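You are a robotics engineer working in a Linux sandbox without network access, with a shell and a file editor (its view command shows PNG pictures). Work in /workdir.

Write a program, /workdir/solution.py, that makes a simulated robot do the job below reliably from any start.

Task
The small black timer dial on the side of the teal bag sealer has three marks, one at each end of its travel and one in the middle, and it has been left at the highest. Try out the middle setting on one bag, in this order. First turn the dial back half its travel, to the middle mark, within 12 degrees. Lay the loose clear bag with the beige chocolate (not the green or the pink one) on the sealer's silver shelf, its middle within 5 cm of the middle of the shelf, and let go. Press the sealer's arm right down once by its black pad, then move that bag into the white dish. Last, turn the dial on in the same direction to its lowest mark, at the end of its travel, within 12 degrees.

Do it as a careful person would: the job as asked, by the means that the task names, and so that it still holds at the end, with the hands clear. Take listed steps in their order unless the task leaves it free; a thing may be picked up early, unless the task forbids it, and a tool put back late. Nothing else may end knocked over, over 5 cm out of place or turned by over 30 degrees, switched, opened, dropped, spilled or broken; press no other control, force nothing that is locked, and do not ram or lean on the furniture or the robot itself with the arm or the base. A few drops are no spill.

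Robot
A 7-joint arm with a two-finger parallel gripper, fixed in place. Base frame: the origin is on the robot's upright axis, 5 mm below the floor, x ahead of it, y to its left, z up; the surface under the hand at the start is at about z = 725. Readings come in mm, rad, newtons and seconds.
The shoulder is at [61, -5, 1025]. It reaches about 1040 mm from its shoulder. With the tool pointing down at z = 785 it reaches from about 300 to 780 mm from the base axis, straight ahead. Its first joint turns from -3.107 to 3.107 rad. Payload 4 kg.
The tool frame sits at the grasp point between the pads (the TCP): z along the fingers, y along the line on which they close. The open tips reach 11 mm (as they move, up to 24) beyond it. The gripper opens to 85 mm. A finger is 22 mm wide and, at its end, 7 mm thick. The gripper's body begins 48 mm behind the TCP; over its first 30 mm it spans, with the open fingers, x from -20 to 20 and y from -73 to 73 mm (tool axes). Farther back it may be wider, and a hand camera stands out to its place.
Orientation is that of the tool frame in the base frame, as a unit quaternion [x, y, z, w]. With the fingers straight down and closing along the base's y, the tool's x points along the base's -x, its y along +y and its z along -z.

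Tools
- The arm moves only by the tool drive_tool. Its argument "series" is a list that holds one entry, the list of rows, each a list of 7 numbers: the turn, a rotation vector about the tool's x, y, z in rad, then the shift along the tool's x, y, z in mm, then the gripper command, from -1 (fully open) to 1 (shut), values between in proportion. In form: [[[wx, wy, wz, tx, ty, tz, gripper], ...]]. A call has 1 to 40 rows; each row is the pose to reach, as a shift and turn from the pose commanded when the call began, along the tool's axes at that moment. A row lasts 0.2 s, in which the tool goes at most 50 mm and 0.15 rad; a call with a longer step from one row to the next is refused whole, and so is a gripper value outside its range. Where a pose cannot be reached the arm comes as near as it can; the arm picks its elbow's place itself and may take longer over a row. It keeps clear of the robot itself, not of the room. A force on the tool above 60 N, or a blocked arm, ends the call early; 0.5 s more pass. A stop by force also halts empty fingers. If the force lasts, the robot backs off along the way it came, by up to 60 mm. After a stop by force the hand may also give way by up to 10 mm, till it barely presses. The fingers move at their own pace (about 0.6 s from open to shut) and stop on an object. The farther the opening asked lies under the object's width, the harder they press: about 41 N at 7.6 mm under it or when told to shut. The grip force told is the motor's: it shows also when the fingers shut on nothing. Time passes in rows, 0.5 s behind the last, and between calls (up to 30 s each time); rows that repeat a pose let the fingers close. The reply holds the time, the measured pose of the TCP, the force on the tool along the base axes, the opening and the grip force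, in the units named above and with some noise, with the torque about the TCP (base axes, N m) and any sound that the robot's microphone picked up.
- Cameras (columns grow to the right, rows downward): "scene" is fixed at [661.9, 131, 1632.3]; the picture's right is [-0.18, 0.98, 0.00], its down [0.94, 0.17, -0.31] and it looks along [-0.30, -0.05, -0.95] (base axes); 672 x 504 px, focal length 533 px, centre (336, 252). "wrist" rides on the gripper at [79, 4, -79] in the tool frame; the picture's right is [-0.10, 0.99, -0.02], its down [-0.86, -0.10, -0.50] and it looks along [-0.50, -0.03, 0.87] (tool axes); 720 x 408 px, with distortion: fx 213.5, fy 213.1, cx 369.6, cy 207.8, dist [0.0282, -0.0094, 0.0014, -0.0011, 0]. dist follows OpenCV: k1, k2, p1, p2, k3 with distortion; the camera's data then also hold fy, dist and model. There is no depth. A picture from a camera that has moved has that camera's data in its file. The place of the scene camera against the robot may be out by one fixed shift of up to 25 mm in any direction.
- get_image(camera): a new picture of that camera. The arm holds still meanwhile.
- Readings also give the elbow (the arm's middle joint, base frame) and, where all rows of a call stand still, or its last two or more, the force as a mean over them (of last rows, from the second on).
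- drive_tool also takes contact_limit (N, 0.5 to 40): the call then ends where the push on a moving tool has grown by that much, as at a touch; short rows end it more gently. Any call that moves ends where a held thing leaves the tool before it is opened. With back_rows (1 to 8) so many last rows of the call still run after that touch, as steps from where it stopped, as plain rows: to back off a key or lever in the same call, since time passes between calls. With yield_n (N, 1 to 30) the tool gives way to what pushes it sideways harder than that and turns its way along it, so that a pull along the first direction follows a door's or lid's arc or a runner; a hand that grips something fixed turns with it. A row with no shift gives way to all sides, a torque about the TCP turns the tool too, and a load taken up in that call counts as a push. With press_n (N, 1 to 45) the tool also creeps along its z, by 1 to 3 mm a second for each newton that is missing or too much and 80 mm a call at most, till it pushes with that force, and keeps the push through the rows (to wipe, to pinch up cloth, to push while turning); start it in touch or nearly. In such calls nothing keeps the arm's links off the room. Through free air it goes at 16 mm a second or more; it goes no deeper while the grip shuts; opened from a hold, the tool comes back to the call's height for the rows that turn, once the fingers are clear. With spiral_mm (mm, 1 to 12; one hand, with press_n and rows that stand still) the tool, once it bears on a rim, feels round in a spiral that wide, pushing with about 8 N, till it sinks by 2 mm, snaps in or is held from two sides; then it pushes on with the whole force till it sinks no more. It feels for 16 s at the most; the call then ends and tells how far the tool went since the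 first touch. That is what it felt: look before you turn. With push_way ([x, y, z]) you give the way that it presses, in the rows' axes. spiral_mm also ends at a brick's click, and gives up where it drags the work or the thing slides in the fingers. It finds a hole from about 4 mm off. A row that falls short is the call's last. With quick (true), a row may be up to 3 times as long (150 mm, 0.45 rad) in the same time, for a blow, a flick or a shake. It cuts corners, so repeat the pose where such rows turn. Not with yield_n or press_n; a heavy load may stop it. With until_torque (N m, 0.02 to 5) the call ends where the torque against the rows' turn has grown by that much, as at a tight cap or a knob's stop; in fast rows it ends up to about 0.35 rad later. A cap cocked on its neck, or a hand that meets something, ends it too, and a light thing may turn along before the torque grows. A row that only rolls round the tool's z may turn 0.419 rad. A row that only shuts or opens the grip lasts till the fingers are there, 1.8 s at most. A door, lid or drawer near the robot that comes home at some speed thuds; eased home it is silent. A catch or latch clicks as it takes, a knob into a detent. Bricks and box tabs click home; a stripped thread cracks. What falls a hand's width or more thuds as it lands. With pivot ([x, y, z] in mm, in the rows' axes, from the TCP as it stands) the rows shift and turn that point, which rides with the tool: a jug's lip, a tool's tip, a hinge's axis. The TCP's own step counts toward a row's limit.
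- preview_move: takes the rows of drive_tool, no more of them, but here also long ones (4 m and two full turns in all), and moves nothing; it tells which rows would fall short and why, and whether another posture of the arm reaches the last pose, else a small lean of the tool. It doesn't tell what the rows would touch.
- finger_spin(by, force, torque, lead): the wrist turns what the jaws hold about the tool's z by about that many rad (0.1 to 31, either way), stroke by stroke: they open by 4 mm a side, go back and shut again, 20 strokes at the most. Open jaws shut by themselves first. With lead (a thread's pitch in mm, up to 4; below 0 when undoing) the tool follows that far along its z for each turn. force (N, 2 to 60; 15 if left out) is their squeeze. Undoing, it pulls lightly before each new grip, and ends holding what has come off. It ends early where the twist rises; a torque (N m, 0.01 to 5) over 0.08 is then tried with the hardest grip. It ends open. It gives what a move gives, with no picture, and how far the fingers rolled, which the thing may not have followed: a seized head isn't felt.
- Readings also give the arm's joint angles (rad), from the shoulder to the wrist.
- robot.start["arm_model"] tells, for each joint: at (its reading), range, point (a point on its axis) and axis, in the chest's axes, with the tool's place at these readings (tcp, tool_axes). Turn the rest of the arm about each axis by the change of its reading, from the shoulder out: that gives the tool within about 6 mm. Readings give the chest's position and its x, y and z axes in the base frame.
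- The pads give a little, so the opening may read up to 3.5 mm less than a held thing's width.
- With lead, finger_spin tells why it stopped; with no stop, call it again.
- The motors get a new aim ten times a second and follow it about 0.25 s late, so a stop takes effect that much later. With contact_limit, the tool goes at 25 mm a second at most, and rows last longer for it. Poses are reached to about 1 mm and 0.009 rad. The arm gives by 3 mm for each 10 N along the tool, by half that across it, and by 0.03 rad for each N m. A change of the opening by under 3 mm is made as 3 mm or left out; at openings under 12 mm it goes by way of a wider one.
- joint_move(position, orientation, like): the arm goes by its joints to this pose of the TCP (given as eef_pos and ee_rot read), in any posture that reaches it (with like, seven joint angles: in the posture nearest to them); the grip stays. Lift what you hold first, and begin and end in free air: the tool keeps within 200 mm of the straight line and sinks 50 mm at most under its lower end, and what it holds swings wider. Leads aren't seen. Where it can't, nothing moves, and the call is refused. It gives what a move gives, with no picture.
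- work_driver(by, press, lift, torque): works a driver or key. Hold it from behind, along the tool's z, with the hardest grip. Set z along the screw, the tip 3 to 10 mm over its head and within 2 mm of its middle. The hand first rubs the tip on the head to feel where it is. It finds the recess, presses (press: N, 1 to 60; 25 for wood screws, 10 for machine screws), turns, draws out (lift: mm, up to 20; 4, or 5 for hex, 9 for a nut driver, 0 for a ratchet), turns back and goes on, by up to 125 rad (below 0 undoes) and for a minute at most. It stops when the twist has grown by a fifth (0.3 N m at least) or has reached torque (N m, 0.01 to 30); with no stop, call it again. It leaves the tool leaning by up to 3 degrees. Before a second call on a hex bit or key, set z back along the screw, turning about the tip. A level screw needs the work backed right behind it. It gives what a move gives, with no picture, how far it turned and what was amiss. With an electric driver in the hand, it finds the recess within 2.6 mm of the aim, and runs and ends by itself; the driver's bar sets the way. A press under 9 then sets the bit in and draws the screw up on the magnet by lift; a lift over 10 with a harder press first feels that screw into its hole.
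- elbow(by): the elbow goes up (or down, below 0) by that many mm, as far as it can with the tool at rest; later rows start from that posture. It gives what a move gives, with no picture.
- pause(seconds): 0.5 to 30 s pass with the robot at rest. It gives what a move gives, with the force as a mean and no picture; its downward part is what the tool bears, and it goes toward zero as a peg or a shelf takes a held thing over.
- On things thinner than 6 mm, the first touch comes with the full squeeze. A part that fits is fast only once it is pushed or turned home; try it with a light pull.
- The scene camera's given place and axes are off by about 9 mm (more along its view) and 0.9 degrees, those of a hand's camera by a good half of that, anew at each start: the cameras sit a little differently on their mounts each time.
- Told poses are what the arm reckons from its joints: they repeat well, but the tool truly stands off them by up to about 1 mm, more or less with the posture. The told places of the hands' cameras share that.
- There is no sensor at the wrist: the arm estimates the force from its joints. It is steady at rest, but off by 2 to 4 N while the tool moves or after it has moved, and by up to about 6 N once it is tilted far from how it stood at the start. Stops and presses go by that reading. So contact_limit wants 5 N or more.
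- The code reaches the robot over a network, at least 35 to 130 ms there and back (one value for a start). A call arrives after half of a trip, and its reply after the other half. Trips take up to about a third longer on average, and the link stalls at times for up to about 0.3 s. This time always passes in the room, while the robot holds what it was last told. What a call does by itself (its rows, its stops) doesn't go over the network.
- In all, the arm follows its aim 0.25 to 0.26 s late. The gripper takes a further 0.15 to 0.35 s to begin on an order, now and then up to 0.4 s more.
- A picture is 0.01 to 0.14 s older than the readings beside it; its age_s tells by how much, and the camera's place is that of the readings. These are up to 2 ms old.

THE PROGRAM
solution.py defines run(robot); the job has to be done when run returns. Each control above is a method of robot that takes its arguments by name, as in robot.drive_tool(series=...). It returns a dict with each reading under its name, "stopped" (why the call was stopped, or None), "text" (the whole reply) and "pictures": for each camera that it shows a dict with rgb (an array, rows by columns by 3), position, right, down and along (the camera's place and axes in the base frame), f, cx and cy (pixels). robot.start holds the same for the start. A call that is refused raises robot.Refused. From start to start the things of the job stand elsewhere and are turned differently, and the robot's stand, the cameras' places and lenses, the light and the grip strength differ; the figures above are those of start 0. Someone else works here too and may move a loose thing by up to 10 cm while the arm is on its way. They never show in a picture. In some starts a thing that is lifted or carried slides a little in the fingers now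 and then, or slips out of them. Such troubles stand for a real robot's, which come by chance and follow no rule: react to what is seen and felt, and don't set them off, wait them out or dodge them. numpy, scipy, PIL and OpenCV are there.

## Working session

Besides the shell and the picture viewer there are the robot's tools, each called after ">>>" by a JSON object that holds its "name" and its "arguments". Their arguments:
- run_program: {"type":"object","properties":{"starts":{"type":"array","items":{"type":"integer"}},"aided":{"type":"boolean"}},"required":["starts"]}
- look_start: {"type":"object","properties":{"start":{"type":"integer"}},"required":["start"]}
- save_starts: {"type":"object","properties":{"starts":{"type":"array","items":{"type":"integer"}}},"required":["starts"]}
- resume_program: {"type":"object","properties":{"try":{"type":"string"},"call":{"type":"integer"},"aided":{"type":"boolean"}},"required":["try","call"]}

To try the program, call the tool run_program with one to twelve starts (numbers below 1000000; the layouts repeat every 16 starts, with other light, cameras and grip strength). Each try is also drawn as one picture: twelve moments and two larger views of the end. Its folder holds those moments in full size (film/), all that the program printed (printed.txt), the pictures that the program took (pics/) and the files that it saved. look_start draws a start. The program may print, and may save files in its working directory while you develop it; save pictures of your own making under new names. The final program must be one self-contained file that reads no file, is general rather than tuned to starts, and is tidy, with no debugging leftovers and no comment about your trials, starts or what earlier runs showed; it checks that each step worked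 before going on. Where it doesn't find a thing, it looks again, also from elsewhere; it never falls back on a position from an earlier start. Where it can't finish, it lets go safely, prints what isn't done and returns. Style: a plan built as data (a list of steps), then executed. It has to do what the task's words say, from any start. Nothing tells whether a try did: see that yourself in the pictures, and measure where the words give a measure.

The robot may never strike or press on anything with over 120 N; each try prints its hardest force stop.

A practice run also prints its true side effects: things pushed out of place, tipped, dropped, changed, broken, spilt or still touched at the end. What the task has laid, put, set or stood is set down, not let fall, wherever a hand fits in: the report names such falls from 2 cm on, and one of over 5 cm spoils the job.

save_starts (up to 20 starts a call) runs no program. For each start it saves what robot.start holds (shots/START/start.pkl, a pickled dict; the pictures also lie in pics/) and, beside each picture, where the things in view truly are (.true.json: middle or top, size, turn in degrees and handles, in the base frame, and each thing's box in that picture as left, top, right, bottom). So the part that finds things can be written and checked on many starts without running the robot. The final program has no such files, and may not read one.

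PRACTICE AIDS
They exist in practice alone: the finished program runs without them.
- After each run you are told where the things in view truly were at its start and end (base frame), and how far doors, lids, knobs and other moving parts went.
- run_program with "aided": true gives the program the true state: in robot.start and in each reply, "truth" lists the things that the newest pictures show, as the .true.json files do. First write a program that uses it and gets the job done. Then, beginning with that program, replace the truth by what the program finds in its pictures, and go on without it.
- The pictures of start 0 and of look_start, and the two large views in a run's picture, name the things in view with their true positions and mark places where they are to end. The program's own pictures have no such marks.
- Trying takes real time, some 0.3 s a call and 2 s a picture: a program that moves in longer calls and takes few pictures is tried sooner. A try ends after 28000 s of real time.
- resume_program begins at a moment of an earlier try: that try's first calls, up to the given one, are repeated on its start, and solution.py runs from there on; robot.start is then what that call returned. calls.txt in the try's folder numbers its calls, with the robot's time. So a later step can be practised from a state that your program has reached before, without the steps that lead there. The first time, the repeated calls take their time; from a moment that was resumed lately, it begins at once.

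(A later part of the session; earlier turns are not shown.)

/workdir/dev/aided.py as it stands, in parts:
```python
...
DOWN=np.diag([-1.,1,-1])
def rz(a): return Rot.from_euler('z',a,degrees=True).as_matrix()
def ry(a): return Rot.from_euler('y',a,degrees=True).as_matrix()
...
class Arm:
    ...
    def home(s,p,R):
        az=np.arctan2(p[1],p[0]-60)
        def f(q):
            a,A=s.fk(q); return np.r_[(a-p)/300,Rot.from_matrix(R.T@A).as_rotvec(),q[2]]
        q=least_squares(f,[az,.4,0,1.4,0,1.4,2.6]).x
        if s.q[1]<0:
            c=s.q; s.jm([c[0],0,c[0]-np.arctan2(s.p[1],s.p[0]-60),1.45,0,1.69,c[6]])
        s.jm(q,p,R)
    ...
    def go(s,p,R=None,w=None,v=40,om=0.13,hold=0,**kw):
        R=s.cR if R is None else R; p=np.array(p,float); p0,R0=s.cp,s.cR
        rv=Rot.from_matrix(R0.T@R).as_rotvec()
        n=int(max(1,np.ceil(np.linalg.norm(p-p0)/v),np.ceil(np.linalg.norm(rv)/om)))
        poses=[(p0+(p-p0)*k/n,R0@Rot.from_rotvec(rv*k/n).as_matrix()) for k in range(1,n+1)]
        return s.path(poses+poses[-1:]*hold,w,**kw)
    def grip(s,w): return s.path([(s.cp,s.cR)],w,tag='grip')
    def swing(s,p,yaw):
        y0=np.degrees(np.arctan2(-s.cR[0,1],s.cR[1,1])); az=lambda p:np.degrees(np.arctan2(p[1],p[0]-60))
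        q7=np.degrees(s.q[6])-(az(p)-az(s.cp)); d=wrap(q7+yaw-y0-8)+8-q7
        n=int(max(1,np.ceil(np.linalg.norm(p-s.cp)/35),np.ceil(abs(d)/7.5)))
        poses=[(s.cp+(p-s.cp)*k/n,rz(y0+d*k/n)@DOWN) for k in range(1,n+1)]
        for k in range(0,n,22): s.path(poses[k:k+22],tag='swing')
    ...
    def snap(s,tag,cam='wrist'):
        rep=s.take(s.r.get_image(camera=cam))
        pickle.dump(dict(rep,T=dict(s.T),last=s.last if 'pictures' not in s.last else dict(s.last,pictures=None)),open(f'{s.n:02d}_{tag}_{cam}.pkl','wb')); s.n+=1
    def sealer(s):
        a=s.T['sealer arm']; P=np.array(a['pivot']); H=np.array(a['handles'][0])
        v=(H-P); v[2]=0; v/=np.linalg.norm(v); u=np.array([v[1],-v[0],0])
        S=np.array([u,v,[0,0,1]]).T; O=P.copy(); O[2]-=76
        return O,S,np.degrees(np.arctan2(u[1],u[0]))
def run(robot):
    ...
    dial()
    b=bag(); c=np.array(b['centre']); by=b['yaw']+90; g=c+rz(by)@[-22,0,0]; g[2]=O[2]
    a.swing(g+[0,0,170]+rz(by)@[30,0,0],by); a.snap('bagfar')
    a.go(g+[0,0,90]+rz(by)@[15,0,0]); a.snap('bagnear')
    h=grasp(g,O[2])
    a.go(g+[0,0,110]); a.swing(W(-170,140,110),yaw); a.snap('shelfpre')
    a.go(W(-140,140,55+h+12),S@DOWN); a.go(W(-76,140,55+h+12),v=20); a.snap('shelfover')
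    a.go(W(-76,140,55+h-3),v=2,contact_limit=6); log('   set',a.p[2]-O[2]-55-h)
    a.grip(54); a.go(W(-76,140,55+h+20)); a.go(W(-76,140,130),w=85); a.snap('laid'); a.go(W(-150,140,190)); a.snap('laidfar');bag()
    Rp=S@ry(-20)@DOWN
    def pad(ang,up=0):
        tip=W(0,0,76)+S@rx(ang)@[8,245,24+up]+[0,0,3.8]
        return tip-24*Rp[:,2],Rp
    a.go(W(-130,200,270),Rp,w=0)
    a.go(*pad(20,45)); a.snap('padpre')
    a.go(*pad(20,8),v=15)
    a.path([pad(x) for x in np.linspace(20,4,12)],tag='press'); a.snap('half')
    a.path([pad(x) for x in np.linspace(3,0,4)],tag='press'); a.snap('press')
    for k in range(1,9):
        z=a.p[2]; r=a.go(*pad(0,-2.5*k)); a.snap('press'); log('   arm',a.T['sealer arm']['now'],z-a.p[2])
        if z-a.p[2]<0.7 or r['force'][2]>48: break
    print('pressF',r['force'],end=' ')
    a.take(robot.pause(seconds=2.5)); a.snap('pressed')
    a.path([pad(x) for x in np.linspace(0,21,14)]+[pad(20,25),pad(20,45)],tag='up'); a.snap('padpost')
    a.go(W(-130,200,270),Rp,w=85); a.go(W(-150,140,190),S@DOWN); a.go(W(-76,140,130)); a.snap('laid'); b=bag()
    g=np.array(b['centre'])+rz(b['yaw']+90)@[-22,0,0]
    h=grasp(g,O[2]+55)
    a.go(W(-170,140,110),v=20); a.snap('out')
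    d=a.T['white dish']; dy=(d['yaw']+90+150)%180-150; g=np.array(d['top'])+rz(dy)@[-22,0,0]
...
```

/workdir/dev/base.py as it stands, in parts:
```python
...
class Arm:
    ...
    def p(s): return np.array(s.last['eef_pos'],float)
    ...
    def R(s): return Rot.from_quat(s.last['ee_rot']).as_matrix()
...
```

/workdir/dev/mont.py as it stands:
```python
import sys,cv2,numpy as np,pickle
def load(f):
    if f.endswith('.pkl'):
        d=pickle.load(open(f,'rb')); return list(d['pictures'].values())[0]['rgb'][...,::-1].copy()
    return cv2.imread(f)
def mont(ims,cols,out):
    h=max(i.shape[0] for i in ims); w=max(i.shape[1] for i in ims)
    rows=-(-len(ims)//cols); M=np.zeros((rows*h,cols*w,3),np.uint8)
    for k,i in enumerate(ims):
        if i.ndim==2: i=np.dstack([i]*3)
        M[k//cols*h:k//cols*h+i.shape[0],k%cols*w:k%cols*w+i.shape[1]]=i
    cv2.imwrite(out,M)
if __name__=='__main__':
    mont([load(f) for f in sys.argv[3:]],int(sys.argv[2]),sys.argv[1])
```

```bash
cd /workdir; sed 's/  */ /g; s/\[ /[/g; s/ \]/]/g' runs/005_start1/log.txt | cut -c1-170 | sed -n '1,16p;26,43p;50,62p'; R=runs/005_start1; python3 dev/mont.py dev/m.png 2 $(ls $R/*dialgrip* | head -1) $(ls $R/*dialturned_w* | head -1)  $(ls $R/*bagat* | head -1) $(ls $R/*baggrip* | head -1)
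```

```text
jm [360.5 -33.6 1173.8] t 2.4 e [0. -0.1 0.7] None F [-2.3, 0.4, 0.4] w 85.1 0.0 q [-2.03 -0. -1.85 1.45 -0.01 1.69 -2.28] 
 wanted [-2.18 0. -2.01 1.45 0. 1.69 -2.28]
jm [400. 150. 1060.] t 17.6 e [0.1 0.2 -0.4] None F [-1.2, 2.5, 0.8] w 85.1 0.0 q [0.3 0.3 -0.05 1.48 -0.07 1.56 2.7] 
 wanted [0.34 0.29 0. 1.49 -0.09 1.55 2.72]
go [350. 340. 1040.] t 19.4 e [-1. 0.1 0.3] 0.2 F [-0.4, 2.6, 0.1] w 85.1 0.0 q [0.67 0.49 -0.22 1.26 -0. 1.58 2.62] 
go [480. 300. 1020.] t 21.5 e [0.3 0. 0.3] 0.3 F [-0.2, 1.2, -0.6] w 85.1 0.1 q [0.51 0.61 -0.02 1.12 -0.16 1.54 2.2] 
go [598.8 72.9 911.] t 23.7 e [1. 0.2 0.8] 0.6 F [-1.4, 1.0, 0.3] w 85.1 0.2 q [0.15 0.52 -0.02 1.66 0.09 0.71 2.87] 
go [634.4 172.8 874.7] t 25.0 e [0.3 0. 1.] 0.3 F [-0.7, 1.5, 0.0] w 85.1 0.2 q [0.56 0.62 0.22 1.72 0.31 0.4 2.43] 
go [676.4 166.3 795.3] t 26.3 e [1.3 0.8 1.1] 0.5 F [0.8, 1.7, 1.5] w 31.3 0.0 q [0.51 0.83 0.22 1.64 0.34 0.27 2.4] 
go [695.1 163.5 760.1] t 28.6 e [1.5 0.9 1.4] 0.5 F [-0.7, 0.5, -0.6] w 31.3 0.1 q [0.48 0.92 0.21 1.58 0.35 0.24 2.39] 
grip [695.1 163.5 760.1] t 30.5 e [1.2 0.4 1.4] 0.4 F [0.2, 0.9, -0.4] w 23.2 31.9 q [0.48 0.92 0.21 1.58 0.35 0.24 2.39] 
turn [695.3 168.5 758.7] t 33.2 e [1.3 1.4 1.2] 0.3 F [1.6, 1.2, -0.4] w 23.2 31.7 q [0.79 1.1 0.48 1.33 0.4 0.65 2.31] 
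[0.0, -0.05, -0.14]
grip [695.3 168.5 758.7] t 35.0 e [1.3 1.3 1.2] 0.3 F [1.5, 0.9, -0.4] w 30.8 0.0 q [0.79 1.1 0.48 1.33 0.4 0.65 2.31] 
go [677.5 186.1 789.9] t 36.6 e [0. 1. 1.5] 0.3 F [-0.1, 1.5, 0.9] w 31.3 0.0 q [0.85 1.04 0.5 1.36 0.38 0.7 2.32] 
go [676.4 166.3 795.3] t 38.2 e [0.9 1.1 1.8] 0.5 F [-0.3, 2.8, 1.1] w 31.3 0.0 q [0.53 0.83 0.24 1.64 0.29 0.27 2.44] 
 bag [335.0, 249.0, 725.0] 177.0 0
swing [334.6 241. 891.] t 54.9 e [0.1 -0.3 0.7] 0.5 F [0.0, 1.4, 1.2] w 85.1 0.1 q [0.99 0.34 0.35 2.02 -0.15 0.8 0.96] 
go [335.4 256. 811.] t 56.4 e [0.4 -0.9 0.2] 0.3 F [0.3, -0.2, 1.7] w 85.1 0.1 q [0.96 0.53 0.29 2.08 -0.27 0.56 1.04] 
go [336.2 271. 761.] t 57.5 e [1.1 -0.3 0.1] 0.3 F [-0.6, 3.7, 1.5] w 54.1 0.1 q [0.93 0.66 0.22 2.07 -0.32 0.44 1.06] 
go [336.2 271. 747.] t 58.6 e [0.4 -0.2 0.2] 0.3 F [-0.1, 2.2, 0.2] w 54.1 0.0 q [0.91 0.7 0.2 2.07 -0.33 0.4 1.07] 
go [336.2 271. 735.] t 60.6 e [0.9 -0.6 6.2] 0.1 F [-0.7, 1.5, 1.3] w 54.5 0.8 q [0.9 0.71 0.19 2.07 -0.33 0.38 1.07] stopped in row 7: the force on the tool changed by a
 touch 20.200000000000045
go [336.2 271. 745.2] t 61.5 e [-0.7 0.4 0.2] 0.1 F [-0.1, 2.9, -0.4] w 54.1 0.0 q [0.91 0.7 0.19 2.08 -0.33 0.39 1.06] 
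grip [336.2 271. 745.2] t 63.5 e [0. 1.2 4.7] 0.4 F [-3.8, -1.0, 13.1] w 38.4 6.6 q [0.92 0.69 0.2 2.07 -0.33 0.4 1.06] 
go [336.2 271. 757.2] t 64.6 e [0. 0.4 -0.3] 0.1 F [-1.1, 0.7, 0.5] w 35.6 0.0 q [0.92 0.67 0.2 2.07 -0.32 0.43 1.05] stopped in row 2: the held thing left the tool; the 
 bag [339.0, 248.0, 725.0] 177.0 1
go [336.2 271. 831.] t 65.7 e [-0.2 -0.7 0.3] 0.2 F [-0.5, 1.0, 0.2] w 35.6 0.0 q [0.97 0.5 0.28 2.02 -0.23 0.64 0.98] 
swing [578.8 74. 831.] t 68.7 e [0.5 -0.2 0.1] 0.5 F [0.4, 0.6, 0.4] w 35.6 0.1 q [0.04 0.74 -0.16 1.51 0.13 0.9 2.85] 
go [608.8 72.4 816.9] t 69.8 e [-0.4 -0.6 -0.9] 0.2 F [-2.4, 0.8, -1.3] w 35.6 0.0 q [0.04 0.82 -0.16 1.41 0.14 0.92 2.86] 
go [672.7 68.9 816.9] t 71.2 e [-0.5 0. -0.9] 0.3 F [-1.8, 1.3, 0.4] w 35.6 0.2 q [0.03 0.95 -0.17 1.12 0.15 1.09 2.89] 
go [672.7 68.9 801.9] t 73.5 e [-0.1 -0.6 -1.] 0.2 F [-1.3, 0.4, -0.1] w 35.6 0.0 q [0.03 0.97 -0.17 1.13 0.15 1.05 2.88] 
 set -4.0
grip [672.7 68.9 801.9] t 74.5 e [0.2 -0.5 0.3] 0.2 F [-0.7, 0.4, -1.1] w 54.5 0.0 q [0.03 0.96 -0.17 1.13 0.15 1.06 2.88] 
go [752.6 144. 937.2] t 82.2 e [0.5 -0.1 -0.7] 0.2 F [0.3, 1.8, 1.4] w 0.0 25.8 q [0.19 0.81 -0.12 1.05 0.24 0.96 2.72] 
press [753.9 167.4 864.4] t 85.2 e [0.2 -2.7 10.5] 0.5 F [-4.8, -0.3, 12.7] w 0.0 25.7 q [0.24 0.88 -0.08 1.11 0.24 0.83 2.66] 
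press [754. 169.7 847.4] t 86.8 e [0.4 -2. 11.3] 0.4 F [-4.9, -2.1, 14.9] w 0.0 21.6 q [0.25 0.9 -0.08 1.12 0.25 0.79 2.65] 
go [754. 169.7 844.9] t 87.6 e [0.3 -1.4 11.7] 0.4 F [-6.1, -1.6, 13.3] w 0.0 21.4 q [0.25 0.91 -0.08 1.12 0.25 0.79 2.65] 
 arm -2.2 2.1000000000000227
go [754. 169.7 842.4] t 88.6 e [0.4 -1.5 12.2] 0.5 F [-6.2, -0.9, 15.5] w 0.0 22.2 q [0.25 0.91 -0.08 1.13 0.25 0.78 2.65] 
 arm -1.7 2.0
go [754. 169.7 839.9] t 89.5 e [0.4 -0.9 11.8] 0.7 F [-6.5, -1.2, 15.5] w 0.0 21.8 q [0.25 0.91 -0.08 1.13 0.26 0.77 2.64] 
 arm -1.1 2.8999999999999773
go [754. 169.7 837.4] t 90.4 e [0.3 -0.9 13.1] 0.7 F [-6.3, -0.6, 16.1] w 0.0 21.8 q [0.25 0.91 -0.08 1.13 0.26 0.77 2.64] 
 arm -0.8 1.2000000000000455
go [754. 169.7 834.9] t 91.4 e [0.3 -0.9 13.1] 0.7 F [-5.6, -1.3, 16.9] w 0.0 21.9 q [0.25 0.92 -0.08 1.13 0.26 0.77 2.64] 
 arm -0.2 2.5
```

View /workdir/dev/m.png

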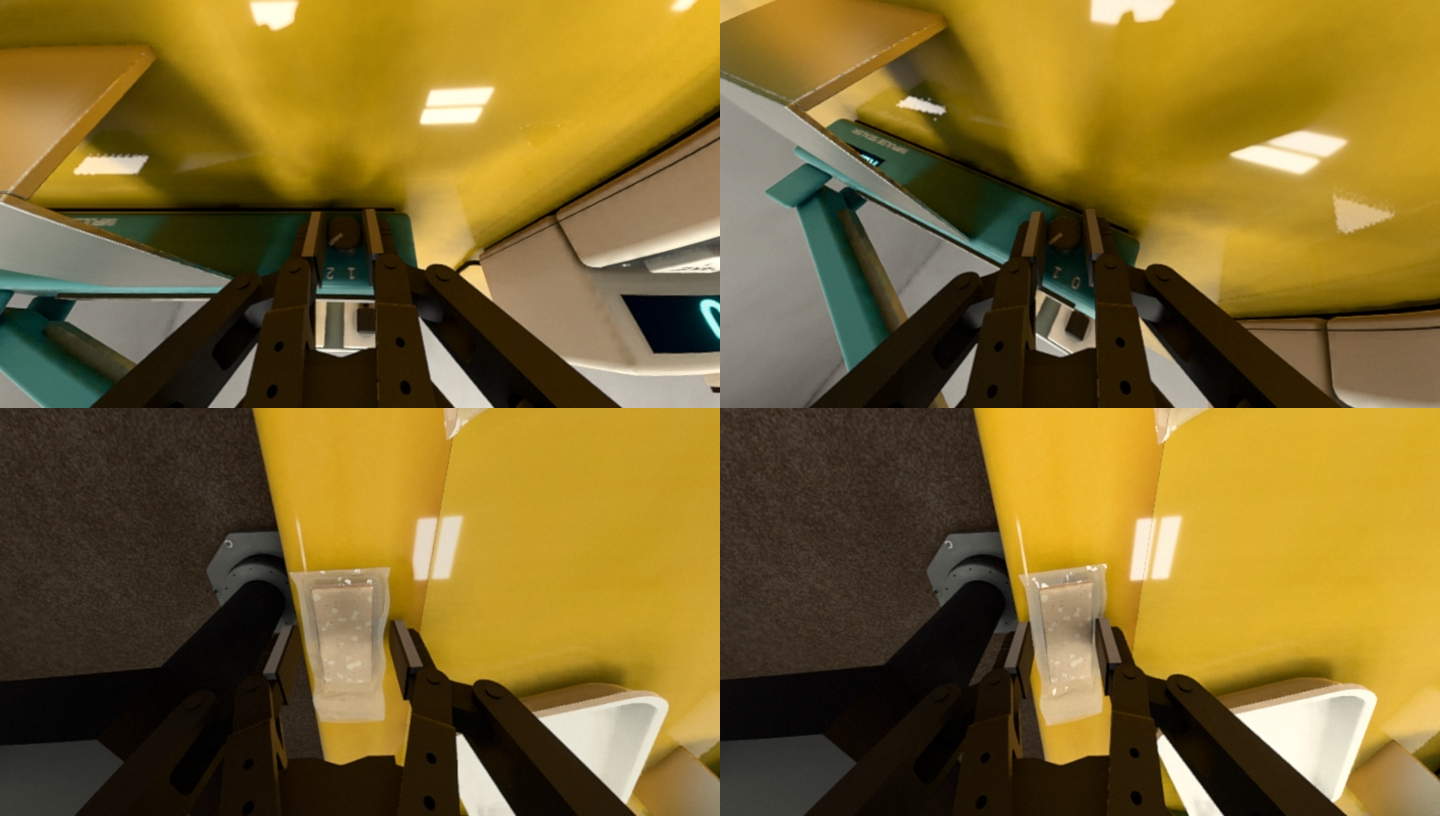

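```bash
cd /workdir; sed '/^def run/,$d' dev/aided.py > dev/armlib.py; cp dev/armlib.py solution.py; cat >> solution.py <<'E'
def run(robot):
    a=Arm(robot)
    a.home(np.array([400.,150,1060]),rz(-5)@ry(12)@DOWN); a.snap('survey')
    O,S,yaw=a.sealer(); z0=O[2]
    def bag():
        b=a.T['filled almond bag']; return np.array(b['centre']),b['yaw']+90,b['tilt']
    for up,ws,off in [(1,[48,44,41,38,35],-22),(0,[36],-22),(1,[36],-22),(2,[36],-22),(3,[36],-22),(1,[32],-22),(1,[38],-22),(1,[36],-10),(1,[36],-35),(4,[48,44,41,38,35],-22)]:
        c,by,_=bag(); g=c+rz(by)@[off,0,0]; g[2]=z0
        if a.p[2]>z0+200: a.swing(g+[0,0,150],by)
        a.go(g+[0,0,40],rz(by)@DOWN,w=56)
        a.go(g+[0,0,25],v=10)
        a.go(g+[0,0,14],v=1.5,contact_limit=6); zt=a.p[2]
        s=f'up {up} off {off} touch {zt-z0:.1f} F {a.last["force"][2]}'
        a.go([g[0],g[1],zt+up])
        for w in ws:
            r=a.grip(w); s+=f' | {w}: w {r["gripper_width"]} f {r["finger_force"]} dz {a.p[2]-zt:.1f} F {r["force"][2]}'
        zg=a.p[2]
        r=a.go(a.cp+[0,0,20],v=6); a.snap('lift'); c2,by2,tilt=bag()
        s+=f' || w {r["gripper_width"]} f {r["finger_force"]} rel {np.round(a.R.T@(c2-a.p),1)} yaw {by2-by} tilt {tilt}'
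        print(s)
        a.go([g[0],g[1],zg+1],v=5); a.grip(56); a.go(g+[0,0,45]); a.snap('rel')
E
```

```text
(no output)
```

>>> {"name": "run_program", "arguments": {"starts": [2], "aided": true}}

```text
start 2: the program crashed; ended at 2 s after 3 calls; force stops 0; side effects: none; picture: runs/006_start2/film.png
truly, at the start (base frame, mm): sealer timer dial middle [670.0, 322.0, 738.0], turned to 50.0 degrees (shut -50.0, open 50.0); filled almond bag middle [485.0, 381.0, 716.0], turned 59.0 degrees; sealer shelf top [671.0, 227.0, 766.0], turned -86.0 degrees; sealer arm middle [717.0, 230.0, 840.0], turned to -20.0 degrees (shut -20.0, open 0.0); white dish top [436.0, 221.0, 715.0], turned -82.0 degrees; white serving dish middle [436.0, 221.0, 722.0], turned -82.0 degrees
truly, at the end (base frame, mm): sealer timer dial middle [670.0, 322.0, 738.0], turned to 50.0 degrees (shut -50.0, open 50.0); filled almond bag middle [485.0, 381.0, 716.0], turned 59.0 degrees; sealer shelf top [671.0, 227.0, 766.0], turned -86.0 degrees; sealer arm middle [717.0, 230.0, 840.0], turned to -20.0 degrees (shut -20.0, open 0.0); white dish top [436.0, 221.0, 715.0], turned -82.0 degrees; cash box key middle [375.0, -43.0, 798.0], turned to 0.0 degrees (shut 90.0, open 0.0); cash box lid middle [438.0, -42.0, 798.0], turned to -0.0 degrees (shut 0.0, open 110.0); white serving dish middle [436.0, 221.0, 722.0], turned -82.0 degrees; cash box middle [441.0, -42.0, 746.0], turned -92.0 degrees
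truly, parts that move: sealer timer dial turns from -50 (shut) to 50 (open) degrees: 50 at the start, 50 to 50 on the way, 50 at the end; sealer arm turns from -20 (shut) to 0 (open) degrees: -20 at the start, -20 to -20 on the way, -20 at the end; cash box key turns from 90 (shut) to 0 (open) degrees: 0 at the start, 0 to 0 on the way, 0 at the end; cash box lid turns from 0 (shut) to 110 (open) degrees: -0 at the start, -0 to -0 on the way, -0 at the end
Traceback (most recent call last):
  File "solution.py", line 77, in run
    if a.p[2]>z0+200: a.swing(g+[0,0,150],by)
                      ~~~~~~~^^^^^^^^^^^^^^^^
  File "solution.py", line 57, in swing
    for k in range(0,n,22): s.path(poses[k:k+22],tag='swing')
                            ~~~~~~^^^^^^^^^^^^^^^^^^^^^^^^^^^
  File "solution.py", line 42, in path
    rep=s.take(s.r.drive_tool(series=[rows],**kw))
               ~~~~~~~~~~~~~~^^^^^^^^^^^^^^^^^^^^
Refused: row 1 steps farther than a row can; nothing moved
```

```bash
cd /workdir; sed -i 's/if a.p\[2\]>z0+200: a.swing/if a.p[2]>z0+200: a.go(a.cp,DOWN); a.swing/' solution.py
```

```text
(no output)
```

>>> {"name": "run_program", "arguments": {"starts": [2], "aided": true}}

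```text
start 2: the program ran to its end; ended at 133 s after 123 calls; force stops 0; side effects: none; picture: runs/007_start2/film.png
truly, at the start (base frame, mm): sealer timer dial middle [670.0, 322.0, 738.0], turned to 50.0 degrees (shut -50.0, open 50.0); filled almond bag middle [485.0, 381.0, 716.0], turned 59.0 degrees; sealer shelf top [671.0, 227.0, 766.0], turned -86.0 degrees; sealer arm middle [717.0, 230.0, 840.0], turned to -20.0 degrees (shut -20.0, open 0.0); white dish top [436.0, 221.0, 715.0], turned -82.0 degrees; white serving dish middle [436.0, 221.0, 722.0], turned -82.0 degrees
truly, at the end (base frame, mm): sealer timer dial middle [670.0, 322.0, 738.0], turned to 50.0 degrees (shut -50.0, open 50.0); filled almond bag middle [483.0, 383.0, 716.0], turned 59.0 degrees; sealer shelf top [671.0, 227.0, 766.0], turned -86.0 degrees; sealer arm middle [717.0, 230.0, 840.0], turned to -20.0 degrees (shut -20.0, open 0.0); white dish top [436.0, 221.0, 715.0], turned -82.0 degrees; print key middle [575.0, 490.0, 754.0], slid to -0.0 (shut 0.0, open 3.0); clear key middle [608.0, 479.0, 754.0], slid to -0.0 (shut 0.0, open 3.0); pouch key middle [605.0, 514.0, 754.0], slid to -0.0 (shut 0.0, open 3.0); cake key middle [640.0, 481.0, 754.0], slid to -0.0 (shut 0.0, open 3.0); white serving dish middle [436.0, 221.0, 722.0], turned -82.0 degrees; stick key middle [637.0, 516.0, 754.0], slid to -0.0 (shut 0.0, open 3.0); tin key middle [603.0, 549.0, 754.0], slid to -0.0 (shut 0.0, open 3.0); filled matcha bag middle [379.0, 512.0, 716.0], turned -104.0 degrees; bar key middle [635.0, 551.0, 754.0], slid to -0.0 (shut 0.0, open 3.0); till middle [657.0, 557.0, 755.0], turned -86.0 degrees; bag sealer middle [673.0, 217.0, 757.0],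 turned -86.0 degrees
truly, parts that move: sealer timer dial turns from -50 (shut) to 50 (open) degrees: 50 at the start, 50 to 50 on the way, 50 at the end; sealer arm turns from -20 (shut) to 0 (open) degrees: -20 at the start, -20 to -20 on the way, -20 at the end; cash box key turns from 90 (shut) to 0 (open) degrees: 0 at the start, 0 to 0 on the way, 0 at the end; cash box lid turns from 0 (shut) to 110 (open) degrees: -0 at the start, -0 to -0 on the way, -0 at the end; print key slides from 0 (shut) to 3 (open) mm: -0 at the start, -0 to -0 on the way, -0 at the end; clear key slides from 0 (shut) to 3 (open) mm: -0 at the start, -0 to -0 on the way, -0 at the end; cake key slides from 0 (shut) to 3 (open) mm: -0 at the start, -0 to -0 on the way, -0 at the end; pouch key slides from 0 (shut) to 3 (open) mm: -0 at the start, -0 to -0 on the way, -0 at the end
up 1 off -22 touch 20.3 F 1.3 | 48: w 49.0 f 1.1 dz 1.6 F 0.9 | 44: w 45.2 f 3.7 dz 2.2 F 3.5 | 41: w 42.8 f 7.0 dz 2.6 F 3.8 | 38: w 41.5 f 10.1 dz 2.8 F 4.9 | 35: w 40.5 f 16.4 dz 3.0 F 4.5 || w 40.1 f 16.1 rel [-22.1  -0.8  18.8] yaw 0.0 tilt 0
up 0 off -22 touch 20.4 F 0.9 | 36: w 40.8 f 14.7 dz 3.0 F 5.7 || w 40.5 f 14.0 rel [-20.8  -1.   18.9] yaw 0.0 tilt 0
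up 1 off -22 touch 20.4 F 2.1 | 36: w 40.5 f 14.2 dz 2.9 F 4.3 || w 40.5 f 14.1 rel [-22.1  -0.1  18.7] yaw 0.0 tilt 0
up 2 off -22 touch 21.6 F 3.2 | 36: w 40.8 f 12.4 dz 1.9 F 3.6 || w 40.8 f 14.0 rel [-21.7  -0.6  18.8] yaw 0.0 tilt 1
up 3 off -22 touch 20.5 F 2.1 | 36: w 40.8 f 13.6 dz 4.2 F 2.5 || w 40.8 f 13.0 rel [-22.3   0.1  19.8] yaw 0.0 tilt 0
up 1 off -22 touch 20.5 F 0.9 | 32: w 39.1 f 23.8 dz 3.3 F 1.7 || w 39.1 f 23.7 rel [-22.2  -0.7  18.3] yaw 0.0 tilt 0
up 1 off -22 touch 20.5 F 1.3 | 38: w 41.5 f 11.1 dz 2.7 F 2.8 || w 41.5 f 9.9 rel [-21.8  -0.3  18.5] yaw 0.0 tilt 0
up 1 off -10 touch 20.4 F 1.6 | 36: w 40.8 f 12.4 dz 2.5 F 5.4 || w 40.8 f 13.6 rel [-11.2  -0.2  18.3] yaw 0.0 tilt 0
up 1 off -35 touch 20.4 F 1.6 | 36: w 41.1 f 12.6 dz 2.9 F 2.9 || w 40.8 f 13.3 rel [-35.3  -0.5  18.4] yaw 0.0 tilt 0
up 4 off -22 touch 20.6 F 1.6 | 48: w 47.9 f 0.1 dz 3.5 F 1.3 | 44: w 43.9 f 0.7 dz 3.5 F 0.9 | 41: w 41.5 f 1.0 dz 4.7 F 3.1 | 38: w 39.4 f 4.6 dz 4.7 F 4.3 | 35: w 37.1 f 7.3 dz 5.7 F 6.0 || w 34.0 f 0.4 rel [-22.3   5.1  25.6] yaw 0.0 tilt 22
```

```bash
cd /workdir; sed -i 's/zt+4\]/zt+1]/; s/a.grip(36); a.snap(.baggrip.)/a.grip(34); a.snap("baggrip")/; s/w=54/w=56/; s/a.grip(54)/a.grip(56)/g; s/pad(0,-2.5\*k)/pad(0,-4*k)/; s/range(1,9)/range(1,13)/; s/z-a.p\[2\]<0.7/z-a.p[2]<1/' dev/aided.py; cp dev/aided.py solution.py
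```

```text
(no output)
```

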